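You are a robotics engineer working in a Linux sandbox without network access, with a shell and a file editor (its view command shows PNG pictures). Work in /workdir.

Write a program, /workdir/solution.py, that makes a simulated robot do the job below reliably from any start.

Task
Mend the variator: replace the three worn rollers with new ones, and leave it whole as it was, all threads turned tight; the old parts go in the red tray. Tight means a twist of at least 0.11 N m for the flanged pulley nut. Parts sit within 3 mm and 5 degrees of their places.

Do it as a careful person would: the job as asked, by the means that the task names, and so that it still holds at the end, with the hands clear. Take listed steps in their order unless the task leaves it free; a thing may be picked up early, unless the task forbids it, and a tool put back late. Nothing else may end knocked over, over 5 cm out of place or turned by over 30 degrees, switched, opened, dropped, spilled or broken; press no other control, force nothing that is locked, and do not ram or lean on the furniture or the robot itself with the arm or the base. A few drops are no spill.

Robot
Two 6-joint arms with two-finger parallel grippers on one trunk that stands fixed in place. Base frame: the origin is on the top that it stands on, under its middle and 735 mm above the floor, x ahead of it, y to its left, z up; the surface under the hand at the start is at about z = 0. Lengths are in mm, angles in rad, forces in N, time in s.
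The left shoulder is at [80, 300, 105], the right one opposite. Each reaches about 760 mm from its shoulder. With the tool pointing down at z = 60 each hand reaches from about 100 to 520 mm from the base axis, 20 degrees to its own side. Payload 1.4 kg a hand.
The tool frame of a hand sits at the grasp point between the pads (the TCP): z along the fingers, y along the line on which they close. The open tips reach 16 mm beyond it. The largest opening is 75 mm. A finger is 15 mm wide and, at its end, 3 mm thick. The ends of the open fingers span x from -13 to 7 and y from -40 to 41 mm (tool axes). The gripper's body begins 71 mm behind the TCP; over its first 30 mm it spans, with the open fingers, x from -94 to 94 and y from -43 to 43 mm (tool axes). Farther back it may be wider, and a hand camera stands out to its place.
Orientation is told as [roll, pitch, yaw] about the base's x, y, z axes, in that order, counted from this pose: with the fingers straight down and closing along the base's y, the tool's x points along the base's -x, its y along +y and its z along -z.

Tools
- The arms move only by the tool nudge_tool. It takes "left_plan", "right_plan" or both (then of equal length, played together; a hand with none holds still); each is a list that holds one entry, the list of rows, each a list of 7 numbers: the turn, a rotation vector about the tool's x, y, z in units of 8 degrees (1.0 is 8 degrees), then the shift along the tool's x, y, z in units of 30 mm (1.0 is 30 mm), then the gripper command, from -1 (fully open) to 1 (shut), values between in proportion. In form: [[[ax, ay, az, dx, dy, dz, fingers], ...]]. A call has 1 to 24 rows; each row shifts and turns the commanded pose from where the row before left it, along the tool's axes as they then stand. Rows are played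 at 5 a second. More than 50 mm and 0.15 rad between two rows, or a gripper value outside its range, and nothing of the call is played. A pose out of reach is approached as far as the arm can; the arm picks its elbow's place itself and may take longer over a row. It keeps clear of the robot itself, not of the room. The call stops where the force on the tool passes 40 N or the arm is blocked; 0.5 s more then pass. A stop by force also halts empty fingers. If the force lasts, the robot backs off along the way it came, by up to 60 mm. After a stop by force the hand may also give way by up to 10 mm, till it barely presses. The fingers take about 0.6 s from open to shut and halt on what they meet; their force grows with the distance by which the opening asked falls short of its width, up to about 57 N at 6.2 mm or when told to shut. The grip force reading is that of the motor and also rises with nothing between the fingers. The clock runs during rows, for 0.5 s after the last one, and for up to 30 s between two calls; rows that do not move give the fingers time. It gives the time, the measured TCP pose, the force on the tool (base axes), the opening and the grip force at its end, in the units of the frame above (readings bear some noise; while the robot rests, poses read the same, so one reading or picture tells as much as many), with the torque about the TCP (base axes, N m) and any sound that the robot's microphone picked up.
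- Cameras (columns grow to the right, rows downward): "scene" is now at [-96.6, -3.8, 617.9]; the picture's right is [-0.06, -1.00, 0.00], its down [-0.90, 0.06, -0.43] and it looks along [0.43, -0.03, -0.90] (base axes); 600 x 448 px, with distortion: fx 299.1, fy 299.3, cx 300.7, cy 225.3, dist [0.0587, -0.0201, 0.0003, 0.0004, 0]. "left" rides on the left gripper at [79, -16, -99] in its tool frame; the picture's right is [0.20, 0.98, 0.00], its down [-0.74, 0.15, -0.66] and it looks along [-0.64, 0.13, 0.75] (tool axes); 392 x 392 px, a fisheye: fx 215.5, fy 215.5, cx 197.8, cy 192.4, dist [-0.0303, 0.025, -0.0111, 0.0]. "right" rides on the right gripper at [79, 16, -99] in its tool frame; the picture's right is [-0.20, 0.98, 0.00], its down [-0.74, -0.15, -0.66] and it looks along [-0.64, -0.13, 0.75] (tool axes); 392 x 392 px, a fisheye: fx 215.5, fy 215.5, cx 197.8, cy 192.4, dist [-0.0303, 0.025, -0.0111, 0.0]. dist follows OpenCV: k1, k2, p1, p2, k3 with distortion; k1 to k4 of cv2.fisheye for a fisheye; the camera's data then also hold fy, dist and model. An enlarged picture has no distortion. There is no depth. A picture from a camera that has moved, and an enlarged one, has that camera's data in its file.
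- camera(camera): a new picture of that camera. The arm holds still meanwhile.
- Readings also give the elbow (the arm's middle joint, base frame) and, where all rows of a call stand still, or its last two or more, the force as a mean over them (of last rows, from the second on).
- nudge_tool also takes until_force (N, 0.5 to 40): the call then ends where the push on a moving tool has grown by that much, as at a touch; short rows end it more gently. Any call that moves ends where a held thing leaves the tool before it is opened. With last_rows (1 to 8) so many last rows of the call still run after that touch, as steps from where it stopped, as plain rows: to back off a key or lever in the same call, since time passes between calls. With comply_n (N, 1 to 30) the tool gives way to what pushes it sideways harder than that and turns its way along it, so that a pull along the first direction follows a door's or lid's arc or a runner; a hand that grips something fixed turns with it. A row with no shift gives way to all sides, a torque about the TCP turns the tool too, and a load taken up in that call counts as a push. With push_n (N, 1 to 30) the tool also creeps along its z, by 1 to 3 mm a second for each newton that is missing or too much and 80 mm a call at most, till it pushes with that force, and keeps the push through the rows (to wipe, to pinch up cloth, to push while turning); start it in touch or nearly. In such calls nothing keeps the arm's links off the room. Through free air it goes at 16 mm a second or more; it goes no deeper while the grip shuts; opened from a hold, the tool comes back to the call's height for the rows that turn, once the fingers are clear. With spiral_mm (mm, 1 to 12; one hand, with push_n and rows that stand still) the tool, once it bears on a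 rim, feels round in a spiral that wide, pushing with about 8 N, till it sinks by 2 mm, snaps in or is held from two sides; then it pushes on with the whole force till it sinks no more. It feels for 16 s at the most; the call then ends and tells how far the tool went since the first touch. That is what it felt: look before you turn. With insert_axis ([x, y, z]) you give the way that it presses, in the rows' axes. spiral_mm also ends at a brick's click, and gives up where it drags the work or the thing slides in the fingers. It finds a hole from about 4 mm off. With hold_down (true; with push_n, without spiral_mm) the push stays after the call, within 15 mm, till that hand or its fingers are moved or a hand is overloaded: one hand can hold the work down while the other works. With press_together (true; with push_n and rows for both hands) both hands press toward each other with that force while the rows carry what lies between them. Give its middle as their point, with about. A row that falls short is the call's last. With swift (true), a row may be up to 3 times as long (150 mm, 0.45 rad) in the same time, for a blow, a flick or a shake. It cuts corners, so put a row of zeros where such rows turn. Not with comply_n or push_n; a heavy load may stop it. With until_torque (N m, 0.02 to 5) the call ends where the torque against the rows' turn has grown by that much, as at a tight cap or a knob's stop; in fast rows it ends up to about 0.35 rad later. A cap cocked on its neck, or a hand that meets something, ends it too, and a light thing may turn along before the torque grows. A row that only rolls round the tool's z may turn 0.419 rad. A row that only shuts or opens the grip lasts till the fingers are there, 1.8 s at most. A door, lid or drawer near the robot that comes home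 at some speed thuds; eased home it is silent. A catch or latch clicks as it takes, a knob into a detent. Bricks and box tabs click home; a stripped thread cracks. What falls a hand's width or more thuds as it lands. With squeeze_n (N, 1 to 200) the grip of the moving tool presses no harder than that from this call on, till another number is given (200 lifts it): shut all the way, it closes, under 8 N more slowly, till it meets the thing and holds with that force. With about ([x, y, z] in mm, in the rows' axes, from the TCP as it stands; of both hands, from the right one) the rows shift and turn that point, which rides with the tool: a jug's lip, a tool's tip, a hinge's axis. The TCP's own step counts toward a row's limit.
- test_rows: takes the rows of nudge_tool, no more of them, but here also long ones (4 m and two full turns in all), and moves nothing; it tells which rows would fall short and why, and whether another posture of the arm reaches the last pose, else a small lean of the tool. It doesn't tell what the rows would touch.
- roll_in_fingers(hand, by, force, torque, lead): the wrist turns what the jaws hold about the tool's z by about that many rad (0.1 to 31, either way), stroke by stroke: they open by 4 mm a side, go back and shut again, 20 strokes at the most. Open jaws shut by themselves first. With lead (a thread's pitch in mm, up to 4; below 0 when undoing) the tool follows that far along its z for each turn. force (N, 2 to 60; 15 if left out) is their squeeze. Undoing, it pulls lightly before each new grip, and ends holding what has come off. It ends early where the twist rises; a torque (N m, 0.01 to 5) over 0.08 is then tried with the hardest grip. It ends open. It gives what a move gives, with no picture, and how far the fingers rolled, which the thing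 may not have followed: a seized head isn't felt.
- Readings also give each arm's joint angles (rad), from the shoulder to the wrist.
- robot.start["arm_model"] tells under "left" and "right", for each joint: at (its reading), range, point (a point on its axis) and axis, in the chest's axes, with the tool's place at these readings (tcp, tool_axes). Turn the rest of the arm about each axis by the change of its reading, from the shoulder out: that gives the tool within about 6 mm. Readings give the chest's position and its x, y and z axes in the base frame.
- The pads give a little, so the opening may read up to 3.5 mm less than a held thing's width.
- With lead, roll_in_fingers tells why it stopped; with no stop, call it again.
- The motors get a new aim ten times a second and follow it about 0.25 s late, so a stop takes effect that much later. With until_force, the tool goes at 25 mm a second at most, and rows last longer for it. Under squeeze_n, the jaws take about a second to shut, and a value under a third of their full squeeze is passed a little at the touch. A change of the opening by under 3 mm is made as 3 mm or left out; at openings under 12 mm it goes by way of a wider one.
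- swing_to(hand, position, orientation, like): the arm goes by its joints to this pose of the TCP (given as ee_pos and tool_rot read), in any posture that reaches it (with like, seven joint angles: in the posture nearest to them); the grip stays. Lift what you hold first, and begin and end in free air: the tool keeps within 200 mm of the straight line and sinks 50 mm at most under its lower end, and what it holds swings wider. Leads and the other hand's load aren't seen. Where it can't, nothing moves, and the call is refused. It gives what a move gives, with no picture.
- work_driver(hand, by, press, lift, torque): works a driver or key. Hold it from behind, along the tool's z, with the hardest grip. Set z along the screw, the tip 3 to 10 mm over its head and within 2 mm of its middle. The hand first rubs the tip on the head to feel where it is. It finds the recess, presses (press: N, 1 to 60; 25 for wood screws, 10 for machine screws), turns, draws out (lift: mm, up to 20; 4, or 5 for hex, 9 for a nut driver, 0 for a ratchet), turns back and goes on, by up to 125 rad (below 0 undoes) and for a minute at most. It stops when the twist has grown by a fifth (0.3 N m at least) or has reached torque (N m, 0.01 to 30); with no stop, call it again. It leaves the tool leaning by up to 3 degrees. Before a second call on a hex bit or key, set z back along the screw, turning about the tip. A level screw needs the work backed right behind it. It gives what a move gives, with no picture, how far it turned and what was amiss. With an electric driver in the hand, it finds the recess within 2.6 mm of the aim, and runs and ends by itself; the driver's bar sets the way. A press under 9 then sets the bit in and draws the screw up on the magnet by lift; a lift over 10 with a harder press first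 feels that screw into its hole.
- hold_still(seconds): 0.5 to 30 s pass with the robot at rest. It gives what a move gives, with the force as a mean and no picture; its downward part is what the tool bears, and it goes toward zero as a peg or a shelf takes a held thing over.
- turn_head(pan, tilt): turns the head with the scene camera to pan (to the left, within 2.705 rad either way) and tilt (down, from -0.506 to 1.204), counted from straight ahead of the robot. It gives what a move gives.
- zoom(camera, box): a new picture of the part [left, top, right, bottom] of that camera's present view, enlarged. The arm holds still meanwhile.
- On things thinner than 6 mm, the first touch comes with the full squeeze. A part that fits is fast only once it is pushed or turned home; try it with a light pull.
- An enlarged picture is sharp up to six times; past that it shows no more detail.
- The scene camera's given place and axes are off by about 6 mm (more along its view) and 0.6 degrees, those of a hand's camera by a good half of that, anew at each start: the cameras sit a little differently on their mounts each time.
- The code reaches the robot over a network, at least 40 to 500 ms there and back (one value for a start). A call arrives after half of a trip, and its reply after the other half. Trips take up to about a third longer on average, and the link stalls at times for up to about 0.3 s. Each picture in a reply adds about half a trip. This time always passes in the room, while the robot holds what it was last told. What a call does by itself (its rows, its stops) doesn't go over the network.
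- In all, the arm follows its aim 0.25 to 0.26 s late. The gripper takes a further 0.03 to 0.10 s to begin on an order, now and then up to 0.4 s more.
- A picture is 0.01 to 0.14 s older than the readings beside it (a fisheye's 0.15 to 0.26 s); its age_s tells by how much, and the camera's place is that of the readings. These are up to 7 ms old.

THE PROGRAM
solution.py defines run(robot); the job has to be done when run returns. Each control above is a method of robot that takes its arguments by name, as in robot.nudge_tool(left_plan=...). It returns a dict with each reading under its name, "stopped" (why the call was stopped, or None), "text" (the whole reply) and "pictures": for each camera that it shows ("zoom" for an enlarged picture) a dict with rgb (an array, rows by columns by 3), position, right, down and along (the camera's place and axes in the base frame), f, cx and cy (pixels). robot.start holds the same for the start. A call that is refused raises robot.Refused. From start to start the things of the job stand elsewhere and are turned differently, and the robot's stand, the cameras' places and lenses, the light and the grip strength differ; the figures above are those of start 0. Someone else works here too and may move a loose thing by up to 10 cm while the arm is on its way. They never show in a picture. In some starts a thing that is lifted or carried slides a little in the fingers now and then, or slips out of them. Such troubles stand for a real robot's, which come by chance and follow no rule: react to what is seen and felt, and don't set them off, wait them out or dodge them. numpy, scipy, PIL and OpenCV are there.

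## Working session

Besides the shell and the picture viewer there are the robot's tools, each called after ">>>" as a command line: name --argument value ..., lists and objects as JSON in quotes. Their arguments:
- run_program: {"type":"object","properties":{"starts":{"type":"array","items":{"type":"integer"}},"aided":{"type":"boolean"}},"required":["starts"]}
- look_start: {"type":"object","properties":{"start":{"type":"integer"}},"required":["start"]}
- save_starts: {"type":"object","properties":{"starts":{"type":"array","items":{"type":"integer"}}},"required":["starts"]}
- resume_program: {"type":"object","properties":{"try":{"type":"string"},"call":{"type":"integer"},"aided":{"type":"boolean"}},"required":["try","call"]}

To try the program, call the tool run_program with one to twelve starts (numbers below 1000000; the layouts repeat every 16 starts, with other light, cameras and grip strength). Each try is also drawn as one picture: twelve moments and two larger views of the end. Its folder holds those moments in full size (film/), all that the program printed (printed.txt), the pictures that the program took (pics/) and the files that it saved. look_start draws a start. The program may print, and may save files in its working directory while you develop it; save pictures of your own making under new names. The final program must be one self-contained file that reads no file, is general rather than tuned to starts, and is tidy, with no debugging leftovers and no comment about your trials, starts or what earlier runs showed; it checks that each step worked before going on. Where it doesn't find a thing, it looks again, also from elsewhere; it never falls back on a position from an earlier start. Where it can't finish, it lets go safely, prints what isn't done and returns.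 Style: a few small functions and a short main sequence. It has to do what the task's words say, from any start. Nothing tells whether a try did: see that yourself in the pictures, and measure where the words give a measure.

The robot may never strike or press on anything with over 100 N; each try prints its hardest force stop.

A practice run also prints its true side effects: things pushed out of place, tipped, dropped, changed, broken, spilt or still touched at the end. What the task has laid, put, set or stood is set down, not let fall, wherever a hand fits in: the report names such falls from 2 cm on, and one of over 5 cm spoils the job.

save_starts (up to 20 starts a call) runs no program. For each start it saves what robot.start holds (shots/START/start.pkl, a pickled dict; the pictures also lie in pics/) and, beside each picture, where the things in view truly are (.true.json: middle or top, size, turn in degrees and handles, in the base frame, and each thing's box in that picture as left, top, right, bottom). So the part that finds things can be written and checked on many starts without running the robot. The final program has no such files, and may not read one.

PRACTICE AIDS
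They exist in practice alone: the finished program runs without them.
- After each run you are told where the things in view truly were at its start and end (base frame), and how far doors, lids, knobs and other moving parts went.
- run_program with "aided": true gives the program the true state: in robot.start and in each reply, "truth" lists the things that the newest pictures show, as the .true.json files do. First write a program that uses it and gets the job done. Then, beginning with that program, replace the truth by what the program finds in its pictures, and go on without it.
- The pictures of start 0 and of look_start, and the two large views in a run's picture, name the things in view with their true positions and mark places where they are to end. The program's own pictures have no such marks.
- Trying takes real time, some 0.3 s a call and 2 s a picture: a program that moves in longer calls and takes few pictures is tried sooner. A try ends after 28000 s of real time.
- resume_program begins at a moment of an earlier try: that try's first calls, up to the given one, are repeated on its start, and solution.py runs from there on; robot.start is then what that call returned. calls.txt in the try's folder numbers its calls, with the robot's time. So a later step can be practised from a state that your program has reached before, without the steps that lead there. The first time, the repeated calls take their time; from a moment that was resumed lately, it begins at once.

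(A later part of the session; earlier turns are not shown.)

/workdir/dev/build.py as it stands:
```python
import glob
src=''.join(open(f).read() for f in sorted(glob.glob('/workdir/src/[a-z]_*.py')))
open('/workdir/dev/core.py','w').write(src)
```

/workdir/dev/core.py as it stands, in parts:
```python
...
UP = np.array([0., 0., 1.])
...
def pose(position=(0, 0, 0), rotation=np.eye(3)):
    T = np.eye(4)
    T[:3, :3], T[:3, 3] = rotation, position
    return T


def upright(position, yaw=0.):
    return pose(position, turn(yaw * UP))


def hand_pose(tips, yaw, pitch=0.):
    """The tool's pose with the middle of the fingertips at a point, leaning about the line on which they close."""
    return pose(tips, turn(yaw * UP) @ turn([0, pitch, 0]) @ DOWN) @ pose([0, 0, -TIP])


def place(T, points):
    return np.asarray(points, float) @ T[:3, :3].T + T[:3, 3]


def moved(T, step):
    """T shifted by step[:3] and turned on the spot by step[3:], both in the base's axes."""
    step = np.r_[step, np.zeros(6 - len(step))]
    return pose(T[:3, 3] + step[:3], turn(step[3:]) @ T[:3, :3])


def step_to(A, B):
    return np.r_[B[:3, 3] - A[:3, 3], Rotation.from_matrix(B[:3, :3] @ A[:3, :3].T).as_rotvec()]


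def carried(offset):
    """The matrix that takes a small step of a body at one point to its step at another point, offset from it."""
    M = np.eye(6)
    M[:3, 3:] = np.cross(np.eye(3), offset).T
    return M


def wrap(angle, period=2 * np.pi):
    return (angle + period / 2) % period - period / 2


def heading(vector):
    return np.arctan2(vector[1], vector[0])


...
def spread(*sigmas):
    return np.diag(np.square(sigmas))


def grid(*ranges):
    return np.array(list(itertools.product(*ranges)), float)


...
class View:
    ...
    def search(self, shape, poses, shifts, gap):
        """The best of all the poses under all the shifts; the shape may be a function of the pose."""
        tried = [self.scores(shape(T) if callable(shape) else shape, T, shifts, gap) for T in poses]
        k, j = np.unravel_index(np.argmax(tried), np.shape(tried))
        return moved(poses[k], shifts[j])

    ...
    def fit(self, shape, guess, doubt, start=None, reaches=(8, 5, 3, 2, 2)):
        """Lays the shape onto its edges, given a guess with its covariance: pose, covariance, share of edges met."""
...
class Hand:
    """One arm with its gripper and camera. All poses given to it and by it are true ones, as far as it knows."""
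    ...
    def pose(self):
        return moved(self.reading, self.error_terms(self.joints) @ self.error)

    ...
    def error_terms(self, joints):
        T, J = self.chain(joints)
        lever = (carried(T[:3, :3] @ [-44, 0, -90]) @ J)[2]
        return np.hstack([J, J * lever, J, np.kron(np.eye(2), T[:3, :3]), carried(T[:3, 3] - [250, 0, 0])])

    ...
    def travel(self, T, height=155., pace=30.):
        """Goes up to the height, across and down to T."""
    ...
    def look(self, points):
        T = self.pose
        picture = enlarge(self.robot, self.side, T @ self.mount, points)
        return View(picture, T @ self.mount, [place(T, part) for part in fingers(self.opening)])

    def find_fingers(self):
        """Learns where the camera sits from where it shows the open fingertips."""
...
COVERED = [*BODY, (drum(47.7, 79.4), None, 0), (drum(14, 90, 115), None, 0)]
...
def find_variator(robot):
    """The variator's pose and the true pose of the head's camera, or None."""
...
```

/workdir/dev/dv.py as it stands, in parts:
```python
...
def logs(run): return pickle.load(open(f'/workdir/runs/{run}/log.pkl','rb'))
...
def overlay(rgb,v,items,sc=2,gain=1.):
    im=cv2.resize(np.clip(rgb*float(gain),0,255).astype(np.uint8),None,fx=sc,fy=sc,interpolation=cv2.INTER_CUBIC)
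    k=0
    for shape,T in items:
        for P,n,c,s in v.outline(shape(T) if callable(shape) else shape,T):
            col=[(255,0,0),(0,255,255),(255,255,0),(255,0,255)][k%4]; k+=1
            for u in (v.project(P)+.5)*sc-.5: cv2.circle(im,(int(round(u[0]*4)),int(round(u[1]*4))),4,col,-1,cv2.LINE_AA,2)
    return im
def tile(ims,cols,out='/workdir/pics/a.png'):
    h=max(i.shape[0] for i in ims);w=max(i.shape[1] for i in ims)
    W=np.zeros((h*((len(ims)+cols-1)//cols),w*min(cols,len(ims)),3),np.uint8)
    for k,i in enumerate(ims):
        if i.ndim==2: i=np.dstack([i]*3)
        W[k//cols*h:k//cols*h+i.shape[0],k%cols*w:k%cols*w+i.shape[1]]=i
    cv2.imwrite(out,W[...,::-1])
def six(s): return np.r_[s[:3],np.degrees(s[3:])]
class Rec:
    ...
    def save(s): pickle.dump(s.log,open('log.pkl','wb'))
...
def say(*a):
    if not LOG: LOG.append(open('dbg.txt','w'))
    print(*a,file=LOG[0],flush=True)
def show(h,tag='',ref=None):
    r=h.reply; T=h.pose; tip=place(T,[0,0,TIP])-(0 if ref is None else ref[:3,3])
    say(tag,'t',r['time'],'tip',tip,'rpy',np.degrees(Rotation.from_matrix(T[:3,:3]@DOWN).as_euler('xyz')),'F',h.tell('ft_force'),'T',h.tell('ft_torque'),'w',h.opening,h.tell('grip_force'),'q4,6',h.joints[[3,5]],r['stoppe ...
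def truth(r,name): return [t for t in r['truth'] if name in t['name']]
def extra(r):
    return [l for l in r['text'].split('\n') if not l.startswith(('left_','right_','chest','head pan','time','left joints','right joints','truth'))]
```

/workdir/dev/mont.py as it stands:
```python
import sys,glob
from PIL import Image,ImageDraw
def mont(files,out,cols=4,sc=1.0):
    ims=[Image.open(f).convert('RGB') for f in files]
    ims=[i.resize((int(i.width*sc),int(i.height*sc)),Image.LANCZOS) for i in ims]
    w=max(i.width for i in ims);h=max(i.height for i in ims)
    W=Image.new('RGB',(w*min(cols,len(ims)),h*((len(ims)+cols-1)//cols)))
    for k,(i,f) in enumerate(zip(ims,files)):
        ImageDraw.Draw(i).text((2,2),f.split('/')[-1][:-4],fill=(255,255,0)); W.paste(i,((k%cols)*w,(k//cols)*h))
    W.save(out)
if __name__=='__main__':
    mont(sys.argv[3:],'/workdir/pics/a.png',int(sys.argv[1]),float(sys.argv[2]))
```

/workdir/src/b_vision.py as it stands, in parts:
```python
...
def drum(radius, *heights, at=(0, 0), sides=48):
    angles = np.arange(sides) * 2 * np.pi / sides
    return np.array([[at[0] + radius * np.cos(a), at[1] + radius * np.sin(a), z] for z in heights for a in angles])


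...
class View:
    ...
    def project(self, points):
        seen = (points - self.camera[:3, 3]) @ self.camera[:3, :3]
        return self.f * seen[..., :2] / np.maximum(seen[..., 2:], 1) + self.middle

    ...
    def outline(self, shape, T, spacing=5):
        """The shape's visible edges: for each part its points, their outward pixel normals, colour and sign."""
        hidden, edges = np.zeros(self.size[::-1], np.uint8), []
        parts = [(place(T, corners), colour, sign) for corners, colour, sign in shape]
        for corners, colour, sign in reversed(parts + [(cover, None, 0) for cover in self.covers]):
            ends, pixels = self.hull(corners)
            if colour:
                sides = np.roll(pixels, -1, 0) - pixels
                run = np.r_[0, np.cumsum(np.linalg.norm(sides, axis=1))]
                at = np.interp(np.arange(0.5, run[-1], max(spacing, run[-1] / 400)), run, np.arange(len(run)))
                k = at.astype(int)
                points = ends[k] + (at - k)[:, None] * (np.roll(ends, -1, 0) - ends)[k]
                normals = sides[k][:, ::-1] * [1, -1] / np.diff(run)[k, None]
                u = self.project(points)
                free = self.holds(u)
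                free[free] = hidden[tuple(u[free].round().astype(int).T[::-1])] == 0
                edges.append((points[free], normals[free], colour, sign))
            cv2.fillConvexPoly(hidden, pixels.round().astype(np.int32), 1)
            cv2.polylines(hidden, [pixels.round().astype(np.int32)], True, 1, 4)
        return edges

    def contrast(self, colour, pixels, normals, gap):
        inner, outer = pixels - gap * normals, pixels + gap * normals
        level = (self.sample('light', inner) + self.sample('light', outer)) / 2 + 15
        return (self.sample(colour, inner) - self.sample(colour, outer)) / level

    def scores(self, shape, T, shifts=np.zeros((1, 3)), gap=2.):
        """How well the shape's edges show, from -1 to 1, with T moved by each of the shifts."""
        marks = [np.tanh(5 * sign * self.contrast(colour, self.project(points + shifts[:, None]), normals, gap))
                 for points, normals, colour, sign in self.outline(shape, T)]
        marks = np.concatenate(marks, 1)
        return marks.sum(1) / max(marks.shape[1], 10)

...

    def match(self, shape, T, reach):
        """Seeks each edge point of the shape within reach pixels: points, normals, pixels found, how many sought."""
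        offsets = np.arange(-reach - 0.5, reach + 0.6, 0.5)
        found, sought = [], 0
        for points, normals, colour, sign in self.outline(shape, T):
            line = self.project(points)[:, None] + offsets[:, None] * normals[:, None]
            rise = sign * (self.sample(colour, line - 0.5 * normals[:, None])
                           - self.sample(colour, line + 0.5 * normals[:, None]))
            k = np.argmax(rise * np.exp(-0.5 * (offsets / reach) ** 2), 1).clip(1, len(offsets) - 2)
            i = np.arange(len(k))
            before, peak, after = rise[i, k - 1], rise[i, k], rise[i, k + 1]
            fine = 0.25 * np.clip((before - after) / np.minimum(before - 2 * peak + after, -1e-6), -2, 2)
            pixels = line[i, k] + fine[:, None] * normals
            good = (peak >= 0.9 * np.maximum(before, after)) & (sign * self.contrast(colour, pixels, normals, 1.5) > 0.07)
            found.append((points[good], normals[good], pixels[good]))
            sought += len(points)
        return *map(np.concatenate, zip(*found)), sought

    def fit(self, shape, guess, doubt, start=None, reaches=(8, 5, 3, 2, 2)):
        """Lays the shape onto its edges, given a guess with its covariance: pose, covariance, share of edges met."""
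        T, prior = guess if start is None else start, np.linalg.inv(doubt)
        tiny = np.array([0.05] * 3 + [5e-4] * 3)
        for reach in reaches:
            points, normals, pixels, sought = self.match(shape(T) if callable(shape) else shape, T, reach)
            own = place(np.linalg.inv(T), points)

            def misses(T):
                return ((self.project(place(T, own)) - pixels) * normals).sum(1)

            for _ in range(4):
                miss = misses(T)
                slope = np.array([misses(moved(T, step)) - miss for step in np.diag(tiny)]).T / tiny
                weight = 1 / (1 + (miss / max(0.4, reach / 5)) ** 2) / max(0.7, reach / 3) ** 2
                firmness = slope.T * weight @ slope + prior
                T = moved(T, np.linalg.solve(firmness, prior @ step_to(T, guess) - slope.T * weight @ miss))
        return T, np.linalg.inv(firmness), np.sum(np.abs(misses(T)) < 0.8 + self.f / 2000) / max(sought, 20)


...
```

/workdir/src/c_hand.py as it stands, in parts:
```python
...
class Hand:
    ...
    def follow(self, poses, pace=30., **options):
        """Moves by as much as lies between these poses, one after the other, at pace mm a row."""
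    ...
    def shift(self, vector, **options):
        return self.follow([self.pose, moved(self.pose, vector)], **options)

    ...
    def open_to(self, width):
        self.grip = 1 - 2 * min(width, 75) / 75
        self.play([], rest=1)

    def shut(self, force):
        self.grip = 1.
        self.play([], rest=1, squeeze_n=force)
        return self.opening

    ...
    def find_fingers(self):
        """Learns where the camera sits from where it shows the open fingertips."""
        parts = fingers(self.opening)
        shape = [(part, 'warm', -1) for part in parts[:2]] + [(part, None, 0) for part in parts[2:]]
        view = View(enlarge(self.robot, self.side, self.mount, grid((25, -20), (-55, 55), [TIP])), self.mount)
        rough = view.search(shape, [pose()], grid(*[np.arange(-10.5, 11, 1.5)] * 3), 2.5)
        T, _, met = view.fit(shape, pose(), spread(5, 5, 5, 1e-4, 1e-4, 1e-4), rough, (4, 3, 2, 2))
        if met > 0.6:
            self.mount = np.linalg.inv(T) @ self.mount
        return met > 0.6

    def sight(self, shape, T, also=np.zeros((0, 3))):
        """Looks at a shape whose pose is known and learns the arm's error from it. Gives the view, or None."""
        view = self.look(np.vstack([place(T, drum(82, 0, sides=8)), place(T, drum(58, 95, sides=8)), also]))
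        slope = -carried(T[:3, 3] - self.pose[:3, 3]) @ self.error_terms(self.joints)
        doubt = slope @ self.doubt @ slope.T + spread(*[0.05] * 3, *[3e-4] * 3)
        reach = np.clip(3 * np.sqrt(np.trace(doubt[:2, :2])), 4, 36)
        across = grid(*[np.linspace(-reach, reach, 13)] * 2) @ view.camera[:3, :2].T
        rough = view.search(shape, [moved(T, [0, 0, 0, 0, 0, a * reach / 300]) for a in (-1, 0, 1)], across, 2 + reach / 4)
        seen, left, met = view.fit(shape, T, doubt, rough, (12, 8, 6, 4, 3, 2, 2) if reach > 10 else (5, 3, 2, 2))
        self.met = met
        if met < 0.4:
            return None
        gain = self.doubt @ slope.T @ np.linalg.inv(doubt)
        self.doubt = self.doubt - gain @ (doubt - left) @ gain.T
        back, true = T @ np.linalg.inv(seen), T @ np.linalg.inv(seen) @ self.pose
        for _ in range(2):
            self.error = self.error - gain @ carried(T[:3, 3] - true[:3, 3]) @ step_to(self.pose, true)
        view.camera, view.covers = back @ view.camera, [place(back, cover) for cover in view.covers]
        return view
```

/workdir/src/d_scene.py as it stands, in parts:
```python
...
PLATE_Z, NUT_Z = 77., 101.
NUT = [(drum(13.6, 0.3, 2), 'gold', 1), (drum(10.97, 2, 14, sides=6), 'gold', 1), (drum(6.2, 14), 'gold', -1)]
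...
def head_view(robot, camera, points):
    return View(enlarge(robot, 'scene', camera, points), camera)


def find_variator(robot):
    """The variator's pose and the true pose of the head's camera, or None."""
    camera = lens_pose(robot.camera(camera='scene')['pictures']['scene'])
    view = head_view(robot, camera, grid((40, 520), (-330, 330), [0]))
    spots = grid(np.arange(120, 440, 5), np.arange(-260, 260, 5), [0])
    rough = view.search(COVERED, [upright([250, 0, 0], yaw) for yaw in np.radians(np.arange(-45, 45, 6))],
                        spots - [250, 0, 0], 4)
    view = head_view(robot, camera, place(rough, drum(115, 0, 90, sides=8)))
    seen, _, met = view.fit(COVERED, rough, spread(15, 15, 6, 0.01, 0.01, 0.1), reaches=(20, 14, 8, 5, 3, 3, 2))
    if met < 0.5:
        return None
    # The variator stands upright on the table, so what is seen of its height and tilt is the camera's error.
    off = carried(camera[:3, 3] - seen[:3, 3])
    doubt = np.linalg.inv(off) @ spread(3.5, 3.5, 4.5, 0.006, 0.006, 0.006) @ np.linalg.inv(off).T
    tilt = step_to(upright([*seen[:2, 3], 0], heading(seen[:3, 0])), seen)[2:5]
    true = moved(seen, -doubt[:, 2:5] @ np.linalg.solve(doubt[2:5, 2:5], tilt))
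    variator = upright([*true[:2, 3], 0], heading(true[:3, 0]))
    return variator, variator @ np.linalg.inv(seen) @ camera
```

```bash
cd /workdir; cat runs/007_start0/dbg.txt | cut -c1-400; tail -12 runs/007_start0/calls.txt | cut -c1-100; python3 dev/mont.py 4 1 $(ls runs/007_start0/pics/*zoom.png | tail -8)
```

```text
V [219.16  31.14   0.     0.     0.    -0.27] [ 0.01  0.01  0.89 -0.28  0.42 -0.  ]
True [-2.19 -0.31 -1.78]
0 met 0.19 [0. 0. 0. 0. 0. 0.]
 t 7.9 tip [ -1.55   0.58 141.9 ] rpy [ -0.29  -0.57 -59.3 ] F [-1.9  4.2 -1.7] T [-0.02  0.04  0.01] w 75.1 0.0 q4,6 [1.49 0.  ] 
1.2 met 0.91 [-3.29  6.92 -2.88  2.11  0.51 -4.82]
 t 11.6 tip [ -2.13   5.97 137.15] rpy [3.25 0.78 4.03] F [ 1.1 -2.4  0.6] T [ 0.04  0.01 -0.02] w 75.1 0.0 q4,6 [1.49 1.07] 
-1.2 met 0.97 [-0.87  0.19 -0.66 -0.07 -0.31  0.32]
 t 20.8 tip [  1.14   1.2  140.34] rpy [   0.5     0.57 -126.89] F [ 2.  -2.3  1.2] T [-0.03 -0.01  0.  ] w 75.1 0.1 q4,6 [ 1.45 -0.99] 
0 met 0.89 [-0.53 -0.45  0.26 -0.05 -0.24 -0.27]
 t 24.6 tip [ -2.23  -0.18 145.95] rpy [  0.13  -1.01 -60.74] F [-1.8  1.9 -2.4] T [-0.04 -0.02 -0.02] w 75.1 0.0 q4,6 [1.48 0.05] 
nut [  0.25  -0.3  100.41  -0.34   0.01  -0.31] 0.6514522821576764
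above met 0.89 [ 0.1  -0.23  0.19  0.03  0.04  0.06]
at met 0.9 [ 0.35  0.   -0.49  0.12 -0.05 -0.04]
at t 42.6 tip [ -0.28   0.31 105.49] rpy [ -0.06  -0.02 -60.62] F [0.7 0.7 0.3] T [ 0.02 -0.01  0.  ] w 31.6 0.2 q4,6 [1.33 0.05] 
shut t 44.6 tip [ -0.67   0.42 105.5 ] rpy [ -0.07  -0.02 -60.62] F [-0.1 -0.8 -0.4] T [-0.01 -0.02 -0.03] w 18.6 27.8 q4,6 [1.34 0.05] 
shut met 0.91 [ 0.51 -0.26  0.07 -0.1   0.03  0.08]
rolled t 135.6 tip [-0.41 -1.49 99.91] rpy [ 0.96  1.56 35.49] F [-1.3 -0.7 -0.7] T [0.   0.01 0.02] w 75.1 0.1 q4,6 [1.29 1.58] 
['fingers rolled: -1.99', 'strokes: 6'] [{'name': 'flanged pulley nut', 'centre': [225.0, 30.0, 109.0], 'size': [27.0, 26.0, 14.0], 'yaw': 26.0, 'tilt': 0, 'foot_top_z': [102.0, 116.0]}]
rolled met 0.95 [ 0.02  1.27  0.33  0.09 -0.09  0.01]
rolled t 135.6 tip [ -0.36  -0.2  100.24] rpy [ 0.99  1.44 35.51] F [-1.3 -0.7 -0.7] T [0.   0.01 0.02] w 75.1 0.1 q4,6 [1.29 1.58] 
[{'name': 'flanged pulley nut', 'centre': [225.0, 30.0, 109.0], 'size': [27.0, 26.0, 14.0], 'yaw': 26.0, 'tilt': 0, 'foot_top_z': [102.0, 116.0]}] [{'name': 'finned sheave', 'centre': [225.0, 30.0, 33.0], 'size': [115.0, 115.0, 23.0], 'yaw': -90.0, 'tilt': 0, 'foot_top_z': [21.0, 44.0]}, {'name': 'sliding sheave', 'centre': [225.0, 30.0, 67.0], 'size': [115.0, 115.0, 45.0], 'yaw': -90.0, 'tilt': 0
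25 38.5 s nudge_tool
26 39.7 s nudge_tool
27 40.9 s nudge_tool
28 41.2 s zoom
29 42.6 s nudge_tool
30 42.9 s zoom
31 44.6 s nudge_tool
32 44.9 s zoom
33 135.6 s roll_in_fingers
34 135.8 s zoom
35 136.3 s zoom
36 136.8 s camera
```

View /workdir/pics/a.png

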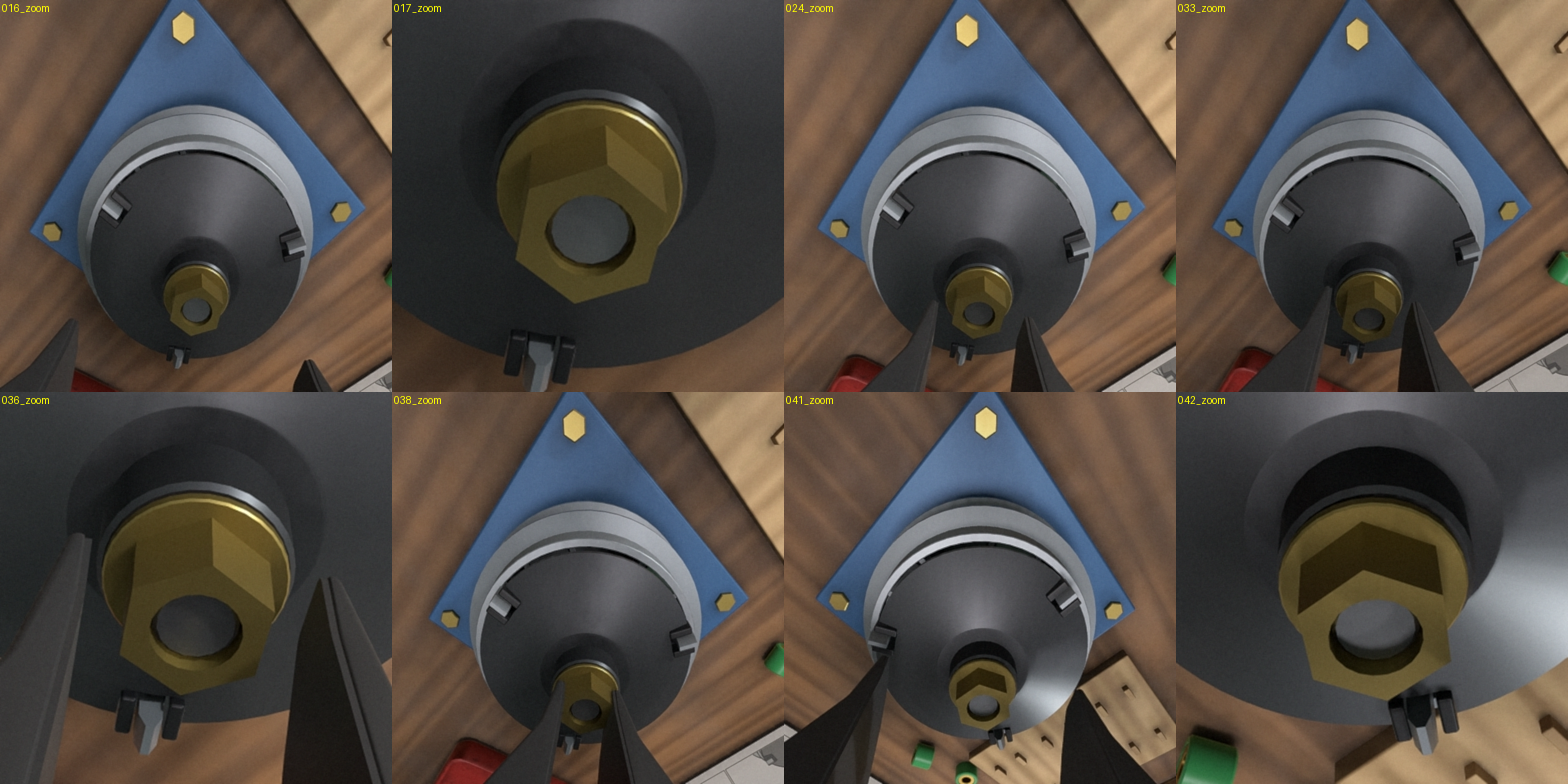

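```bash
cd /workdir/dev
cat > rp.py <<'E'
"""replays a logged run to the code"""
from dv import *
class Replay:
    def __init__(s,run): s.L=logs(run); s.start=s.L[0][2]; s.i=0; s.Refused=ValueError
    def __getattr__(s,n):
        def g(**kw):
            s.i+=1; m,k,r=s.L[s.i]; assert m==n,(s.i,m,n); s.last=r; return r
        return g
E
cat > t9.py <<'E'
from rp import *
R=Replay('007_start0'); V,cam=find_variator(R); h=Hand(R,'left'); h.find_fingers()
b=heading(V[:3,3]-h.pivots[0]); h.travel(hand_pose(V[:3,3]+142*UP,b))
view=h.look(np.zeros((3,3))); rgb=R.last['pictures']['zoom']['rgb']; T=V; shape=COVERED
slope = -carried(T[:3, 3] - h.pose[:3, 3]) @ h.error_terms(h.joints)
doubt = slope @ h.doubt @ slope.T; print(np.sqrt(np.diag(doubt)))
reach = np.clip(3 * np.sqrt(np.trace(doubt[:2, :2])), 4, 36)
across = grid(*[np.linspace(-reach, reach, 13)] * 2) @ view.camera[:3, :2].T
rough = view.search(shape, [moved(T, [0, 0, 0, 0, 0, a * reach / 300]) for a in (-1, 0, 1)], across, 2 + reach / 4)
print(six(step_to(T,rough)))
seen, left, met = view.fit(shape, T, doubt, rough, (12, 8, 6, 4, 3, 2, 2)); print(six(step_to(T,seen)),met)
tile([overlay(rgb,view,[(shape,X)],1.3) for X in (T,rough,seen)],3)
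E
python3 t9.py
```

```text
[15.94 15.56  8.39  0.04  0.04  0.07]
[-10.53   2.56  -7.91   0.     0.    -6.88]
[-8.58  0.09 -3.76 -0.34  0.27 -4.71] 0.1867816091954023
```

View /workdir/pics/a.png

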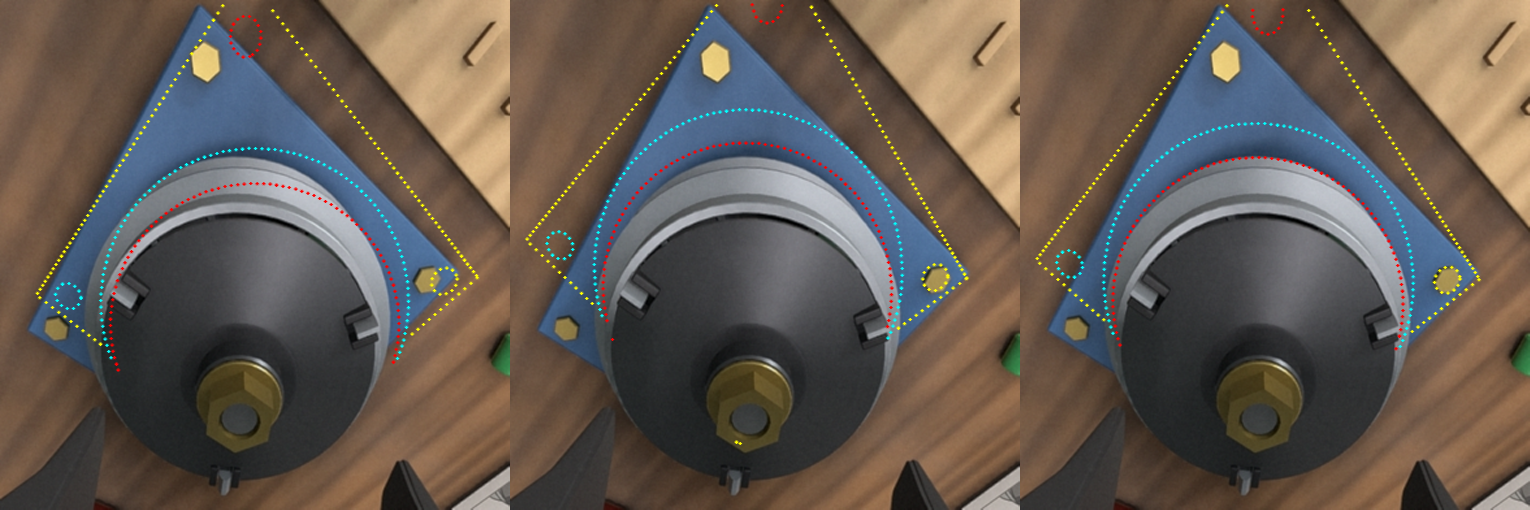

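```bash
cd /workdir/src; python3 - <<'E'
s=open('b_vision.py').read()
a=s.index('    def scores(');b=s.index('    def match(')
s=s[:a]+'''    def scores(self, shape, T, steps=np.zeros((1, 6)), gap=2.):
        """How well the shape's edges show, from -1 to 1, with T moved by each of the small steps."""
        marks = []
        for points, normals, colour, sign in self.outline(shape, T, 3 + gap):
            shifted = points + steps[:, None, :3] + np.cross(steps[:, None, 3:], points - T[:3, 3])
            marks.append(np.tanh(3 * sign * self.contrast(colour, self.project(shifted), normals, gap)))
        marks = np.concatenate(marks, 1)
        return marks.sum(1) / max(marks.shape[1], 10)

    def find(self, shape, guesses, doubt, tries=4):
        """Seeks the shape around the guesses, as far as their covariance allows. Gives what fit gives."""
        steps = np.random.default_rng(0).multivariate_normal(np.zeros(6), 2 * doubt, 300 + 2000 // len(guesses))
        steps[0] = 0
        middle = guesses[0][:3, 3]
        gap = np.clip(0.3 * self.project(middle + steps[:, :3]).std(0).max(), 2, 14)
        marks = np.array([self.scores(shape, T, steps, gap) for T in guesses])
        reaches = [reach for reach in (18, 12, 8, 5) if reach < 2 * gap] + [3, 3, 2, 2]
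        fits = [self.fit(shape, guesses[k], doubt, moved(guesses[k], steps[j]), reaches)
                for k, j in zip(*np.unravel_index(np.argsort(-marks, None)[:tries], marks.shape))]
        return max(fits, key=lambda fit: fit[2])

'''+s[b:]
s=s.replace('''        hidden, edges = np.zeros(self.size[::-1], np.uint8), []
''','''        hidden, edges = np.zeros(self.size[::-1], np.uint8), []
        shape = shape(place(np.linalg.inv(T), self.camera[:3, 3])) if callable(shape) else shape
''').replace("self.match(shape(T) if callable(shape) else shape, T, reach)","self.match(shape, T, reach)")
open('b_vision.py','w').write(s)
s=open('c_hand.py').read()
a=s.index('        rough = view.search(shape, [pose()]');b=s.index('        if met > 0.6')
s=s[:a]+"        T, _, met = view.find(shape, [pose()], spread(3.5, 3.5, 3.5, 1e-4, 1e-4, 1e-4))\n"+s[b:]
a=s.index('        reach = np.clip(');b=s.index('        self.met = met')
s=s[:a]+"        seen, left, met = view.find(shape, [T], doubt)\n"+s[b:]
open('c_hand.py','w').write(s)
s=open('d_scene.py').read()
a=s.index('    spots = grid');b=s.index('    if met < 0.5')
s=s[:a]+'''    steps = grid(np.arange(-140, 190, 5), np.arange(-260, 260, 5), *[[0]] * 4)
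    turns = [upright([250, 0, 0], yaw) for yaw in np.radians(np.arange(-45, 45, 6))]
    marks = np.array([view.scores(COVERED, T, steps, 4) for T in turns])
    k, j = np.unravel_index(marks.argmax(), marks.shape)
    rough = moved(turns[k], steps[j])
    view = head_view(robot, camera, place(rough, drum(115, 0, 90, sides=8)))
    seen, _, met = view.find(COVERED, [rough], spread(6, 6, 4, 0.008, 0.008, 0.06))
'''+s[b:]
open('d_scene.py','w').write(s)
E
cd ../dev; sed -i 's/v.outline(shape(T) if callable(shape) else shape,T)/v.outline(shape,T)/' dv.py; python3 build.py; cat > t9.py <<'E'
from rp import *
import time
R=Replay('007_start0'); t=time.time(); V,cam=find_variator(R); print(time.time()-t,six(step_to(pose(),V))); h=Hand(R,'left'); m=h.mount.copy(); print(h.find_fingers(),h.mount[:3,3]-m[:3,3])
b=heading(V[:3,3]-h.pivots[0]); h.travel(hand_pose(V[:3,3]+142*UP,b)); t=time.time()
p=h.pose; h.sight(COVERED,V); print(h.met,six(step_to(p,h.pose)),time.time()-t)
E
python3 t9.py; cd ..; cat > solution.py <<'E'
import sys; sys.path.insert(0,'/workdir/dev')
from dv import *
def run(robot):
    robot=Rec(robot)
    try: go(robot)
    finally: robot.save()
def go(robot):
    V,cam=find_variator(robot)
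    h=Hand(robot,'left'); h.find_fingers()
    b=heading(V[:3,3]-h.pivots[0])
    def sight(tag):
        p=h.pose; v=h.sight(COVERED,V); say(tag,'met',round(h.met,2),six(step_to(p,h.pose))); return v
    for a in(0,1.2,-1.2):
        h.travel(hand_pose(V[:3,3]+142*UP,b+a)); sight(a)
    def nut(z):
        v=h.look(place(V,drum(20,z,z+15)))
        N,c,met=v.find(NUT,[V@upright(z*UP,a) for a in np.radians(np.arange(-30,30,6))],spread(.5,.5,1.5,.01,.01,.06)); say('  nut',six(step_to(V,N)),round(met,2),[(t['centre'][2],t['yaw']) for t in truth(h.reply,'pulley')]); return N
    N=nut(NUT_Z)
    a0=b-1.57; a0+=wrap(heading(N[:3,0])-a0,np.pi/3)
    h.open_to(32); z=NUT_Z
    G=lambda a,z: hand_pose(V[:3,3]+(z+4.5)*UP,a)
    h.go(G(a0,z+14),0.6); sight('above')
    for k in range(12):
        h.go(G(a0,z),0.6,pace=8); sight('at'); h.go(G(a0,z),0.6)
        h.shut(40); show(h,f'{k} shut',V)
        st=h.follow([G(a0+s*np.pi,z+s*.7) for s in np.linspace(0,1,24)]); show(h,'turned',V); say(extra(h.reply))
        if k>=2:
            p=h.pose; h.shift(3*UP); show(h,'pull',V)
            if h.pose[2,3]-p[2,3]>1.8: break
            h.shift(-3*UP)
        h.open_to(32); sight('end'); N=nut(z+.7); z=N[2,3]+.5
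        a1=a0; a1+=wrap(heading(N[:3,0])-a1,np.pi/3)
        h.follow([h.pose]+[G(a0+np.pi+s*(a1-a0-np.pi),z) for s in np.linspace(0,1,24)[1:]]); a0=a1
    nut(z+3)
E
```

```text
2.370934247970581 [219.2   31.12   0.     0.     0.    -0.27]
True [-2.19 -0.31 -1.78]
0.8977272727272727 [ 0.91  4.24 -2.14  2.05 -0.38 -4.55] 0.20336270332336426
```

>>> run_program --starts '[0]' --aided true

```text
start 0: the program ran to its end; ended at 333 s after 194 calls; force stops 0; side effects: none; picture: runs/008_start0/film.png
truly, at the start (base frame, mm): finned sheave middle [225.0, 30.0, 33.0], turned -90.0 degrees; sliding sheave middle [225.0, 30.0, 67.0], turned -90.0 degrees; green roller middle [348.0, 93.0, 10.0], turned -156.0 degrees; green roller middle [339.0, 137.0, 8.0], turned 68.0 degrees; green roller middle [65.0, 63.0, 10.0], turned 146.0 degrees; dark ramp plate middle [224.0, 30.0, 89.0], turned -90.0 degrees; flanged pulley nut middle [225.0, 30.0, 108.0], turned -90.0 degrees; red tray top [290.0, -164.0, 4.0], turned -83.0 degrees; new spark plug middle [310.0, 310.0, 39.0], turned -90.0 degrees; red plug boot middle [312.0, 360.0, 40.0], turned 0.0 degrees; tall head nut middle [320.0, 410.0, 32.0], turned -90.0 degrees; thick head washer middle [235.0, 310.0, 27.0], turned -90.0 degrees; tall head nut middle [275.0, 410.0, 32.0], turned -90.0 degrees; thick head washer middle [235.0, 360.0, 27.0], turned -90.0 degrees; tall head nut middle [320.0, 460.0, 32.0], turned -90.0 degrees; wooden peg board middle [250.0, 385.0, 15.0], turned -90.0 degrees
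truly, at the end (base frame, mm): finned sheave middle [225.0, 30.0, 33.0], turned -90.0 degrees; sliding sheave middle [225.0, 30.0, 67.0], turned -90.0 degrees; green roller middle [348.0, 93.0, 10.0], turned -156.0 degrees; green roller middle [339.0, 137.0, 8.0], turned 68.0 degrees; green roller middle [65.0, 63.0, 10.0], turned 146.0 degrees; dark ramp plate middle [224.0, 30.0, 89.0], turned -90.0 degrees; flanged pulley nut middle [225.0, 30.0, 116.0], turned -99.0 degrees; red tray top [290.0, -164.0, 4.0], turned -83.0 degrees; wooden roller cradle middle [250.0, 179.0, 8.0], turned -91.0 degrees; red tray middle [290.0, -164.0, 14.0], turned -83.0 degrees; variator leaflet middle [499.0, -64.0, 133.0], turned -92.0 degrees; thick head washer middle [235.0, 310.0, 27.0], turned -90.0 degrees; black fin damper middle [185.0, 310.0, 16.0], turned -90.0 degrees; new spark plug middle [310.0, 310.0, 39.0], turned -90.0 degrees; thick head washer middle [235.0, 360.0, 27.0], turned -90.0 degrees; red plug boot middle [312.0, 360.0, 40.0], turned 0.0 degrees
```

```bash
cd /workdir; cat runs/008_start0/dbg.txt | cut -c1-220 | grep -v '^\[\]'
```

```text
0 met 0.89 [ 1.02  4.43 -2.01  2.09 -0.41 -4.57]
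1.2 met 0.92 [-0.9   1.39  0.17  0.18  0.44 -0.21]
-1.2 met 0.97 [-0.47  0.88 -0.9   0.13  0.18  0.14]
  nut [ -0.08  -0.31 100.78  -0.5    0.59  -0.19] 0.67 [(108.0, -90.0)]
above met 0.98 [-0.77 -1.11 -0.12 -0.11 -0.03 -0.19]
at met 0.97 [0.37 0.18 0.11 0.09 0.04 0.09]
0 shut t 49.0 tip [ -0.08  -0.   105.82] rpy [   0.05   -0.05 -120.47] F [ 0.6 -1.9  1.3] T [-0.02  0.05  0.01] w 18.3 37.4 q4,6 [ 1.32 -0.89] 
turned t 54.7 tip [  0.65  -0.81 106.29] rpy [ 0.2  -0.11 58.92] F [ 1.  -3.3  1.5] T [ 0.07 -0.09 -0.05] w 18.3 36.3 q4,6 [1.3 2. ] 
end met 0.93 [-0.59  1.01  0.01 -0.06  0.19 -0.11]
  nut [  0.12   0.31 101.36   0.48  -0.45  -1.15] 0.65 [(109.0, 89.0)]
at met 0.97 [ 0.38  0.07 -0.4   0.07  0.04  0.12]
1 shut t 69.7 tip [ -0.24   0.18 106.04] rpy [  -0.09    0.03 -121.8 ] F [-0.2  2.1 -0.7] T [-0.04 -0.03 -0.03] w 18.3 36.8 q4,6 [ 1.32 -0.91] 
turned t 75.3 tip [  0.14  -0.35 106.74] rpy [ 0.25 -0.01 58.11] F [ 1.1 -0.6 -0.6] T [ 0.   -0.05 -0.05] w 18.3 36.6 q4,6 [1.3  1.99] 
end met 0.94 [ 0.34  0.77  0.09  0.14 -0.   -0.01]
  nut [  0.17   0.33 101.94   0.5   -0.55  -1.82] 0.66 [(110.0, -92.0)]
at met 0.98 [-0.49 -0.42  0.19  0.03  0.05 -0.04]
2 shut t 91.5 tip [  0.13  -0.3  106.78] rpy [  -0.      0.11 -122.12] F [-1.3  2.1  0.1] T [-0.06 -0.01 -0.06] w 18.3 36.6 q4,6 [ 1.32 -0.91] 
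turned t 97.2 tip [  0.32   0.03 106.67] rpy [ 0.52 -0.09 57.59] F [ 0.6 -2.   1.7] T [ 0.11  0.05 -0.05] w 18.3 36.9 q4,6 [1.3  1.98] 
pull t 98.4 tip [ -0.08  -0.08 106.77] rpy [ 0.52 -0.09 57.59] F [ 0.8  0.1 -1. ] T [-0.04  0.02 -0.05] w 18.3 36.5 q4,6 [1.3  1.98] 
end met 0.96 [0.37 0.75 0.36 0.05 0.08 0.06]
  nut [  0.19   0.36 102.52   0.46  -0.46  -2.31] 0.66 [(110.0, 88.0)]
at met 0.98 [ 0.23  0.24 -0.47  0.08 -0.05  0.08]
3 shut t 117.5 tip [  0.1   -0.34 107.25] rpy [   0.15   -0.13 -122.56] F [ 1.  -0.8  1.5] T [-0.01  0.05  0.  ] w 18.3 33.1 q4,6 [ 1.32 -0.92] 
turned t 123.2 tip [ -0.41  -0.44 108.06] rpy [ 0.26  0.08 57.03] F [ 0.8 -1.5  0.8] T [ 0.09  0.08 -0.03] w 18.3 33.6 q4,6 [1.3  1.97] 
pull t 124.4 tip [ -0.41  -0.34 108.16] rpy [ 0.26  0.08 57.03] F [ 0.6 -0.5 -3. ] T [ 0.03  0.04 -0.08] w 18.3 33.5 q4,6 [1.3  1.97] 
end met 0.94 [ 0.62  0.71 -0.15  0.03  0.06  0.14]
  nut [  0.12   0.35 103.23   0.53  -0.31  -2.56] 0.66 [(111.0, -93.0)]
at met 0.98 [-0.29 -0.47 -0.14  0.01  0.02 -0.1 ]
4 shut t 139.5 tip [  0.4   -0.15 108.23] rpy [  -0.01    0.01 -123.12] F [ 0.  -0.3  0.1] T [ 0.06 -0.01  0.03] w 18.3 36.7 q4,6 [ 1.33 -0.93] 
turned t 145.2 tip [  0.21   0.43 108.72] rpy [ 0.59  0.07 56.23] F [ 1.4 -1.3 -0.4] T [-0.08 -0.12 -0.05] w 18.3 36.9 q4,6 [1.31 1.96] 
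pull t 146.4 tip [ -0.1    0.57 108.82] rpy [ 0.71  0.01 56.23] F [ 0.8 -0.7 -2.4] T [-0.08 -0.02 -0.07] w 18.3 36.8 q4,6 [1.31 1.96] 
end met 0.94 [-0.07 -0.03 -0.12 -0.06 -0.01 -0.05]
  nut [  0.19   0.31 103.91   0.47  -0.56  -3.76] 0.65 [(112.0, 86.0)]
at met 0.98 [-0.53 -0.12 -0.01  0.04  0.01 -0.07]
5 shut t 167.4 tip [  0.3   -0.06 109.22] rpy [   0.07   -0.08 -123.9 ] F [-1.5  0.6 -0.3] T [-0.04 -0.05  0.  ] w 18.3 36.4 q4,6 [ 1.33 -0.94] 
turned t 173.0 tip [  0.38   0.54 109.41] rpy [ 0.62 -0.27 55.7 ] F [ 1.8 -1.2  1.5] T [ 0.07  0.02 -0.06] w 18.3 37.1 q4,6 [1.32 1.95] 
pull t 174.2 tip [ -0.01   0.34 109.51] rpy [ 0.61 -0.27 55.82] F [ 0.3 -0.1 -0.6] T [-0.02  0.02  0.  ] w 18.3 36.9 q4,6 [1.32 1.95] 
end met 0.95 [-0.08  0.41  0.15 -0.03  0.06 -0.  ]
  nut [  0.26   0.37 104.31   0.39  -0.48  -4.13] 0.65 [(112.0, -94.0)]
at met 0.98 [ 0.17 -0.02 -0.3  -0.    0.01  0.07]
6 shut t 190.7 tip [  0.05   0.05 109.06] rpy [   0.06    0.1  -124.52] F [ 0.4 -1.9  0. ] T [ 0.02 -0.02  0.02] w 18.3 37.1 q4,6 [ 1.33 -0.95] 
turned t 196.3 tip [ -0.01  -0.06 109.47] rpy [ 0.23 -0.15 54.91] F [ 1.3 -2.6  0.1] T [-0.07 -0.14  0.  ] w 18.3 36.9 q4,6 [1.31 1.94] 
pull t 197.5 tip [ -0.14   0.27 109.49] rpy [ 0.35 -0.15 54.91] F [ 1.4 -1.8  0.3] T [-0.11 -0.02 -0.01] w 18.3 37.2 q4,6 [1.31 1.94] 
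end met 0.95 [-0.04  0.04 -0.07  0.07 -0.09 -0.07]
  nut [  0.28   0.36 104.82   0.43  -0.5   -5.01] 0.65 [(113.0, 85.0)]
at met 0.97 [-0.02  0.2  -0.22  0.02 -0.02  0.03]
7 shut t 214.1 tip [  0.34  -0.07 110.48] rpy [   0.23   -0.08 -125.41] F [-0.1 -0.8  1.2] T [0.03 0.   0.01] w 18.3 33.0 q4,6 [ 1.33 -0.97] 
turned t 219.7 tip [ -0.14   0.04 110.7 ] rpy [ 0.55 -0.12 53.82] F [0.9 0.1 2.4] T [-0.12 -0.14 -0.03] w 18.3 34.1 q4,6 [1.32 1.92] 
pull t 220.9 tip [ -0.04   0.12 110.9 ] rpy [ 0.49 -0.12 53.82] F [ 2.3 -1.  -0.1] T [ 0.01  0.   -0.03] w 18.3 34.3 q4,6 [1.32 1.92] 
end met 0.95 [ 0.19  0.33  0.18  0.09  0.01 -0.01]
  nut [  0.17   0.32 105.82   0.57  -0.51  -5.88] 0.66 [(113.0, -96.0)]
at met 0.97 [ 0.23  0.19 -0.46  0.06  0.08  0.13]
8 shut t 240.7 tip [  0.11   0.02 111.15] rpy [   0.06   -0.13 -126.11] F [-0.6  1.8  0.6] T [-0.11 -0.07  0.02] w 18.3 37.3 q4,6 [ 1.34 -0.98] 
turned t 246.3 tip [  0.41   0.85 112.02] rpy [ 0.69 -0.35 53.53] F [ 2.4 -1.8  0.6] T [ 0.02  0.01 -0.05] w 18.3 37.1 q4,6 [1.33 1.91] 
pull t 247.6 tip [  0.51   1.15 112.14] rpy [ 0.69 -0.34 53.64] F [ 0.4 -0.3 -3. ] T [-0.04  0.   -0.07] w 18.3 36.9 q4,6 [1.33 1.91] 
end met 0.95 [-0.39 -0.14 -0.01  0.07 -0.07 -0.1 ]
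  nut [  0.26   0.39 106.19   0.54  -0.54  -6.35] 0.66 [(114.0, 84.0)]
at met 0.99 [-0.11 -0.26  0.16 -0.03  0.04  0.02]
9 shut t 273.4 tip [  0.84   0.55 110.05] rpy [   0.03    0.21 -126.51] F [ 1.3 -1.5  0.8] T [ 0.   -0.02 -0.05] w 18.3 36.9 q4,6 [ 1.33 -0.98] 
turned t 279.1 tip [  0.31   0.08 110.27] rpy [ 0.5   0.27 53.14] F [ 1.5 -2.9 -0.2] T [ 0.15  0.02 -0.03] w 18.3 37.2 q4,6 [1.31 1.9 ] 
pull t 280.3 tip [ -0.26  -0.08 110.29] rpy [ 0.5   0.16 53.25] F [ 0.4 -1.6 -0.4] T [ 0.01  0.02 -0.01] w 18.3 37.2 q4,6 [1.31 1.9 ] 
end met 0.96 [-0.32 -0.31  0.14 -0.07  0.06 -0.11]
  nut [  0.19   0.34 106.95   0.48  -0.54  -6.66] 0.66 [(115.0, -97.0)]
at met 0.97 [ 0.12  0.45 -0.3   0.04  0.    0.08]
10 shut t 295.4 tip [ -0.56  -0.33 111.86] rpy [   0.09   -0.29 -127.19] F [-0.7  1.4 -0.4] T [-0.04  0.    0.04] w 18.3 36.8 q4,6 [ 1.34 -0.99] 
turned t 301.0 tip [  0.53   0.83 112.21] rpy [ 0.61 -0.21 52.04] F [ 0.9 -0.6  1.5] T [-0.1  -0.13  0.  ] w 18.3 36.8 q4,6 [1.33 1.88] 
pull t 302.2 tip [  0.11   0.74 112.33] rpy [ 0.67 -0.21 52.15] F [-0.1  1.5  0.3] T [-0.14 -0.06 -0.05] w 18.3 36.7 q4,6 [1.33 1.89] 
end met 0.93 [ 0.45  0.41  0.32  0.13 -0.02  0.09]
  nut [  0.24   0.44 107.43   0.66  -0.42  -7.53] 0.67 [(115.0, 82.0)]
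at met 0.97 [ 0.34  0.32 -0.54  0.07  0.02  0.2 ]
11 shut t 316.1 tip [ -0.08  -0.27 111.95] rpy [   0.31   -0.11 -128.16] F [ 2.1 -2.6  0.6] T [0.17 0.16 0.03] w 18.3 37.4 q4,6 [ 1.34 -1.01] 
turned t 321.8 tip [  0.27   0.18 112.4 ] rpy [ 0.14 -0.41 51.25] F [ 1.9 -1.9  0.4] T [ 0.12 -0.03 -0.03] w 18.3 37.6 q4,6 [1.32 1.87] 
pull t 323.0 tip [  0.18   0.27 112.48] rpy [ 0.14 -0.42 51.25] F [ 1.1 -2.4  0.4] T [ 0.04 -0.02 -0.01] w 18.3 36.8 q4,6 [1.32 1.87] 
end met 0.95 [ 0.41  0.52  0.25  0.11 -0.08  0.14]
  nut [  0.27   0.4  108.01   0.59  -0.55  -8.52] 0.65 [(116.0, -99.0)]
  nut [ -0.65  -0.8  108.53  -0.74   0.36  -8.65] 0.63 [(116.0, -99.0)]
```

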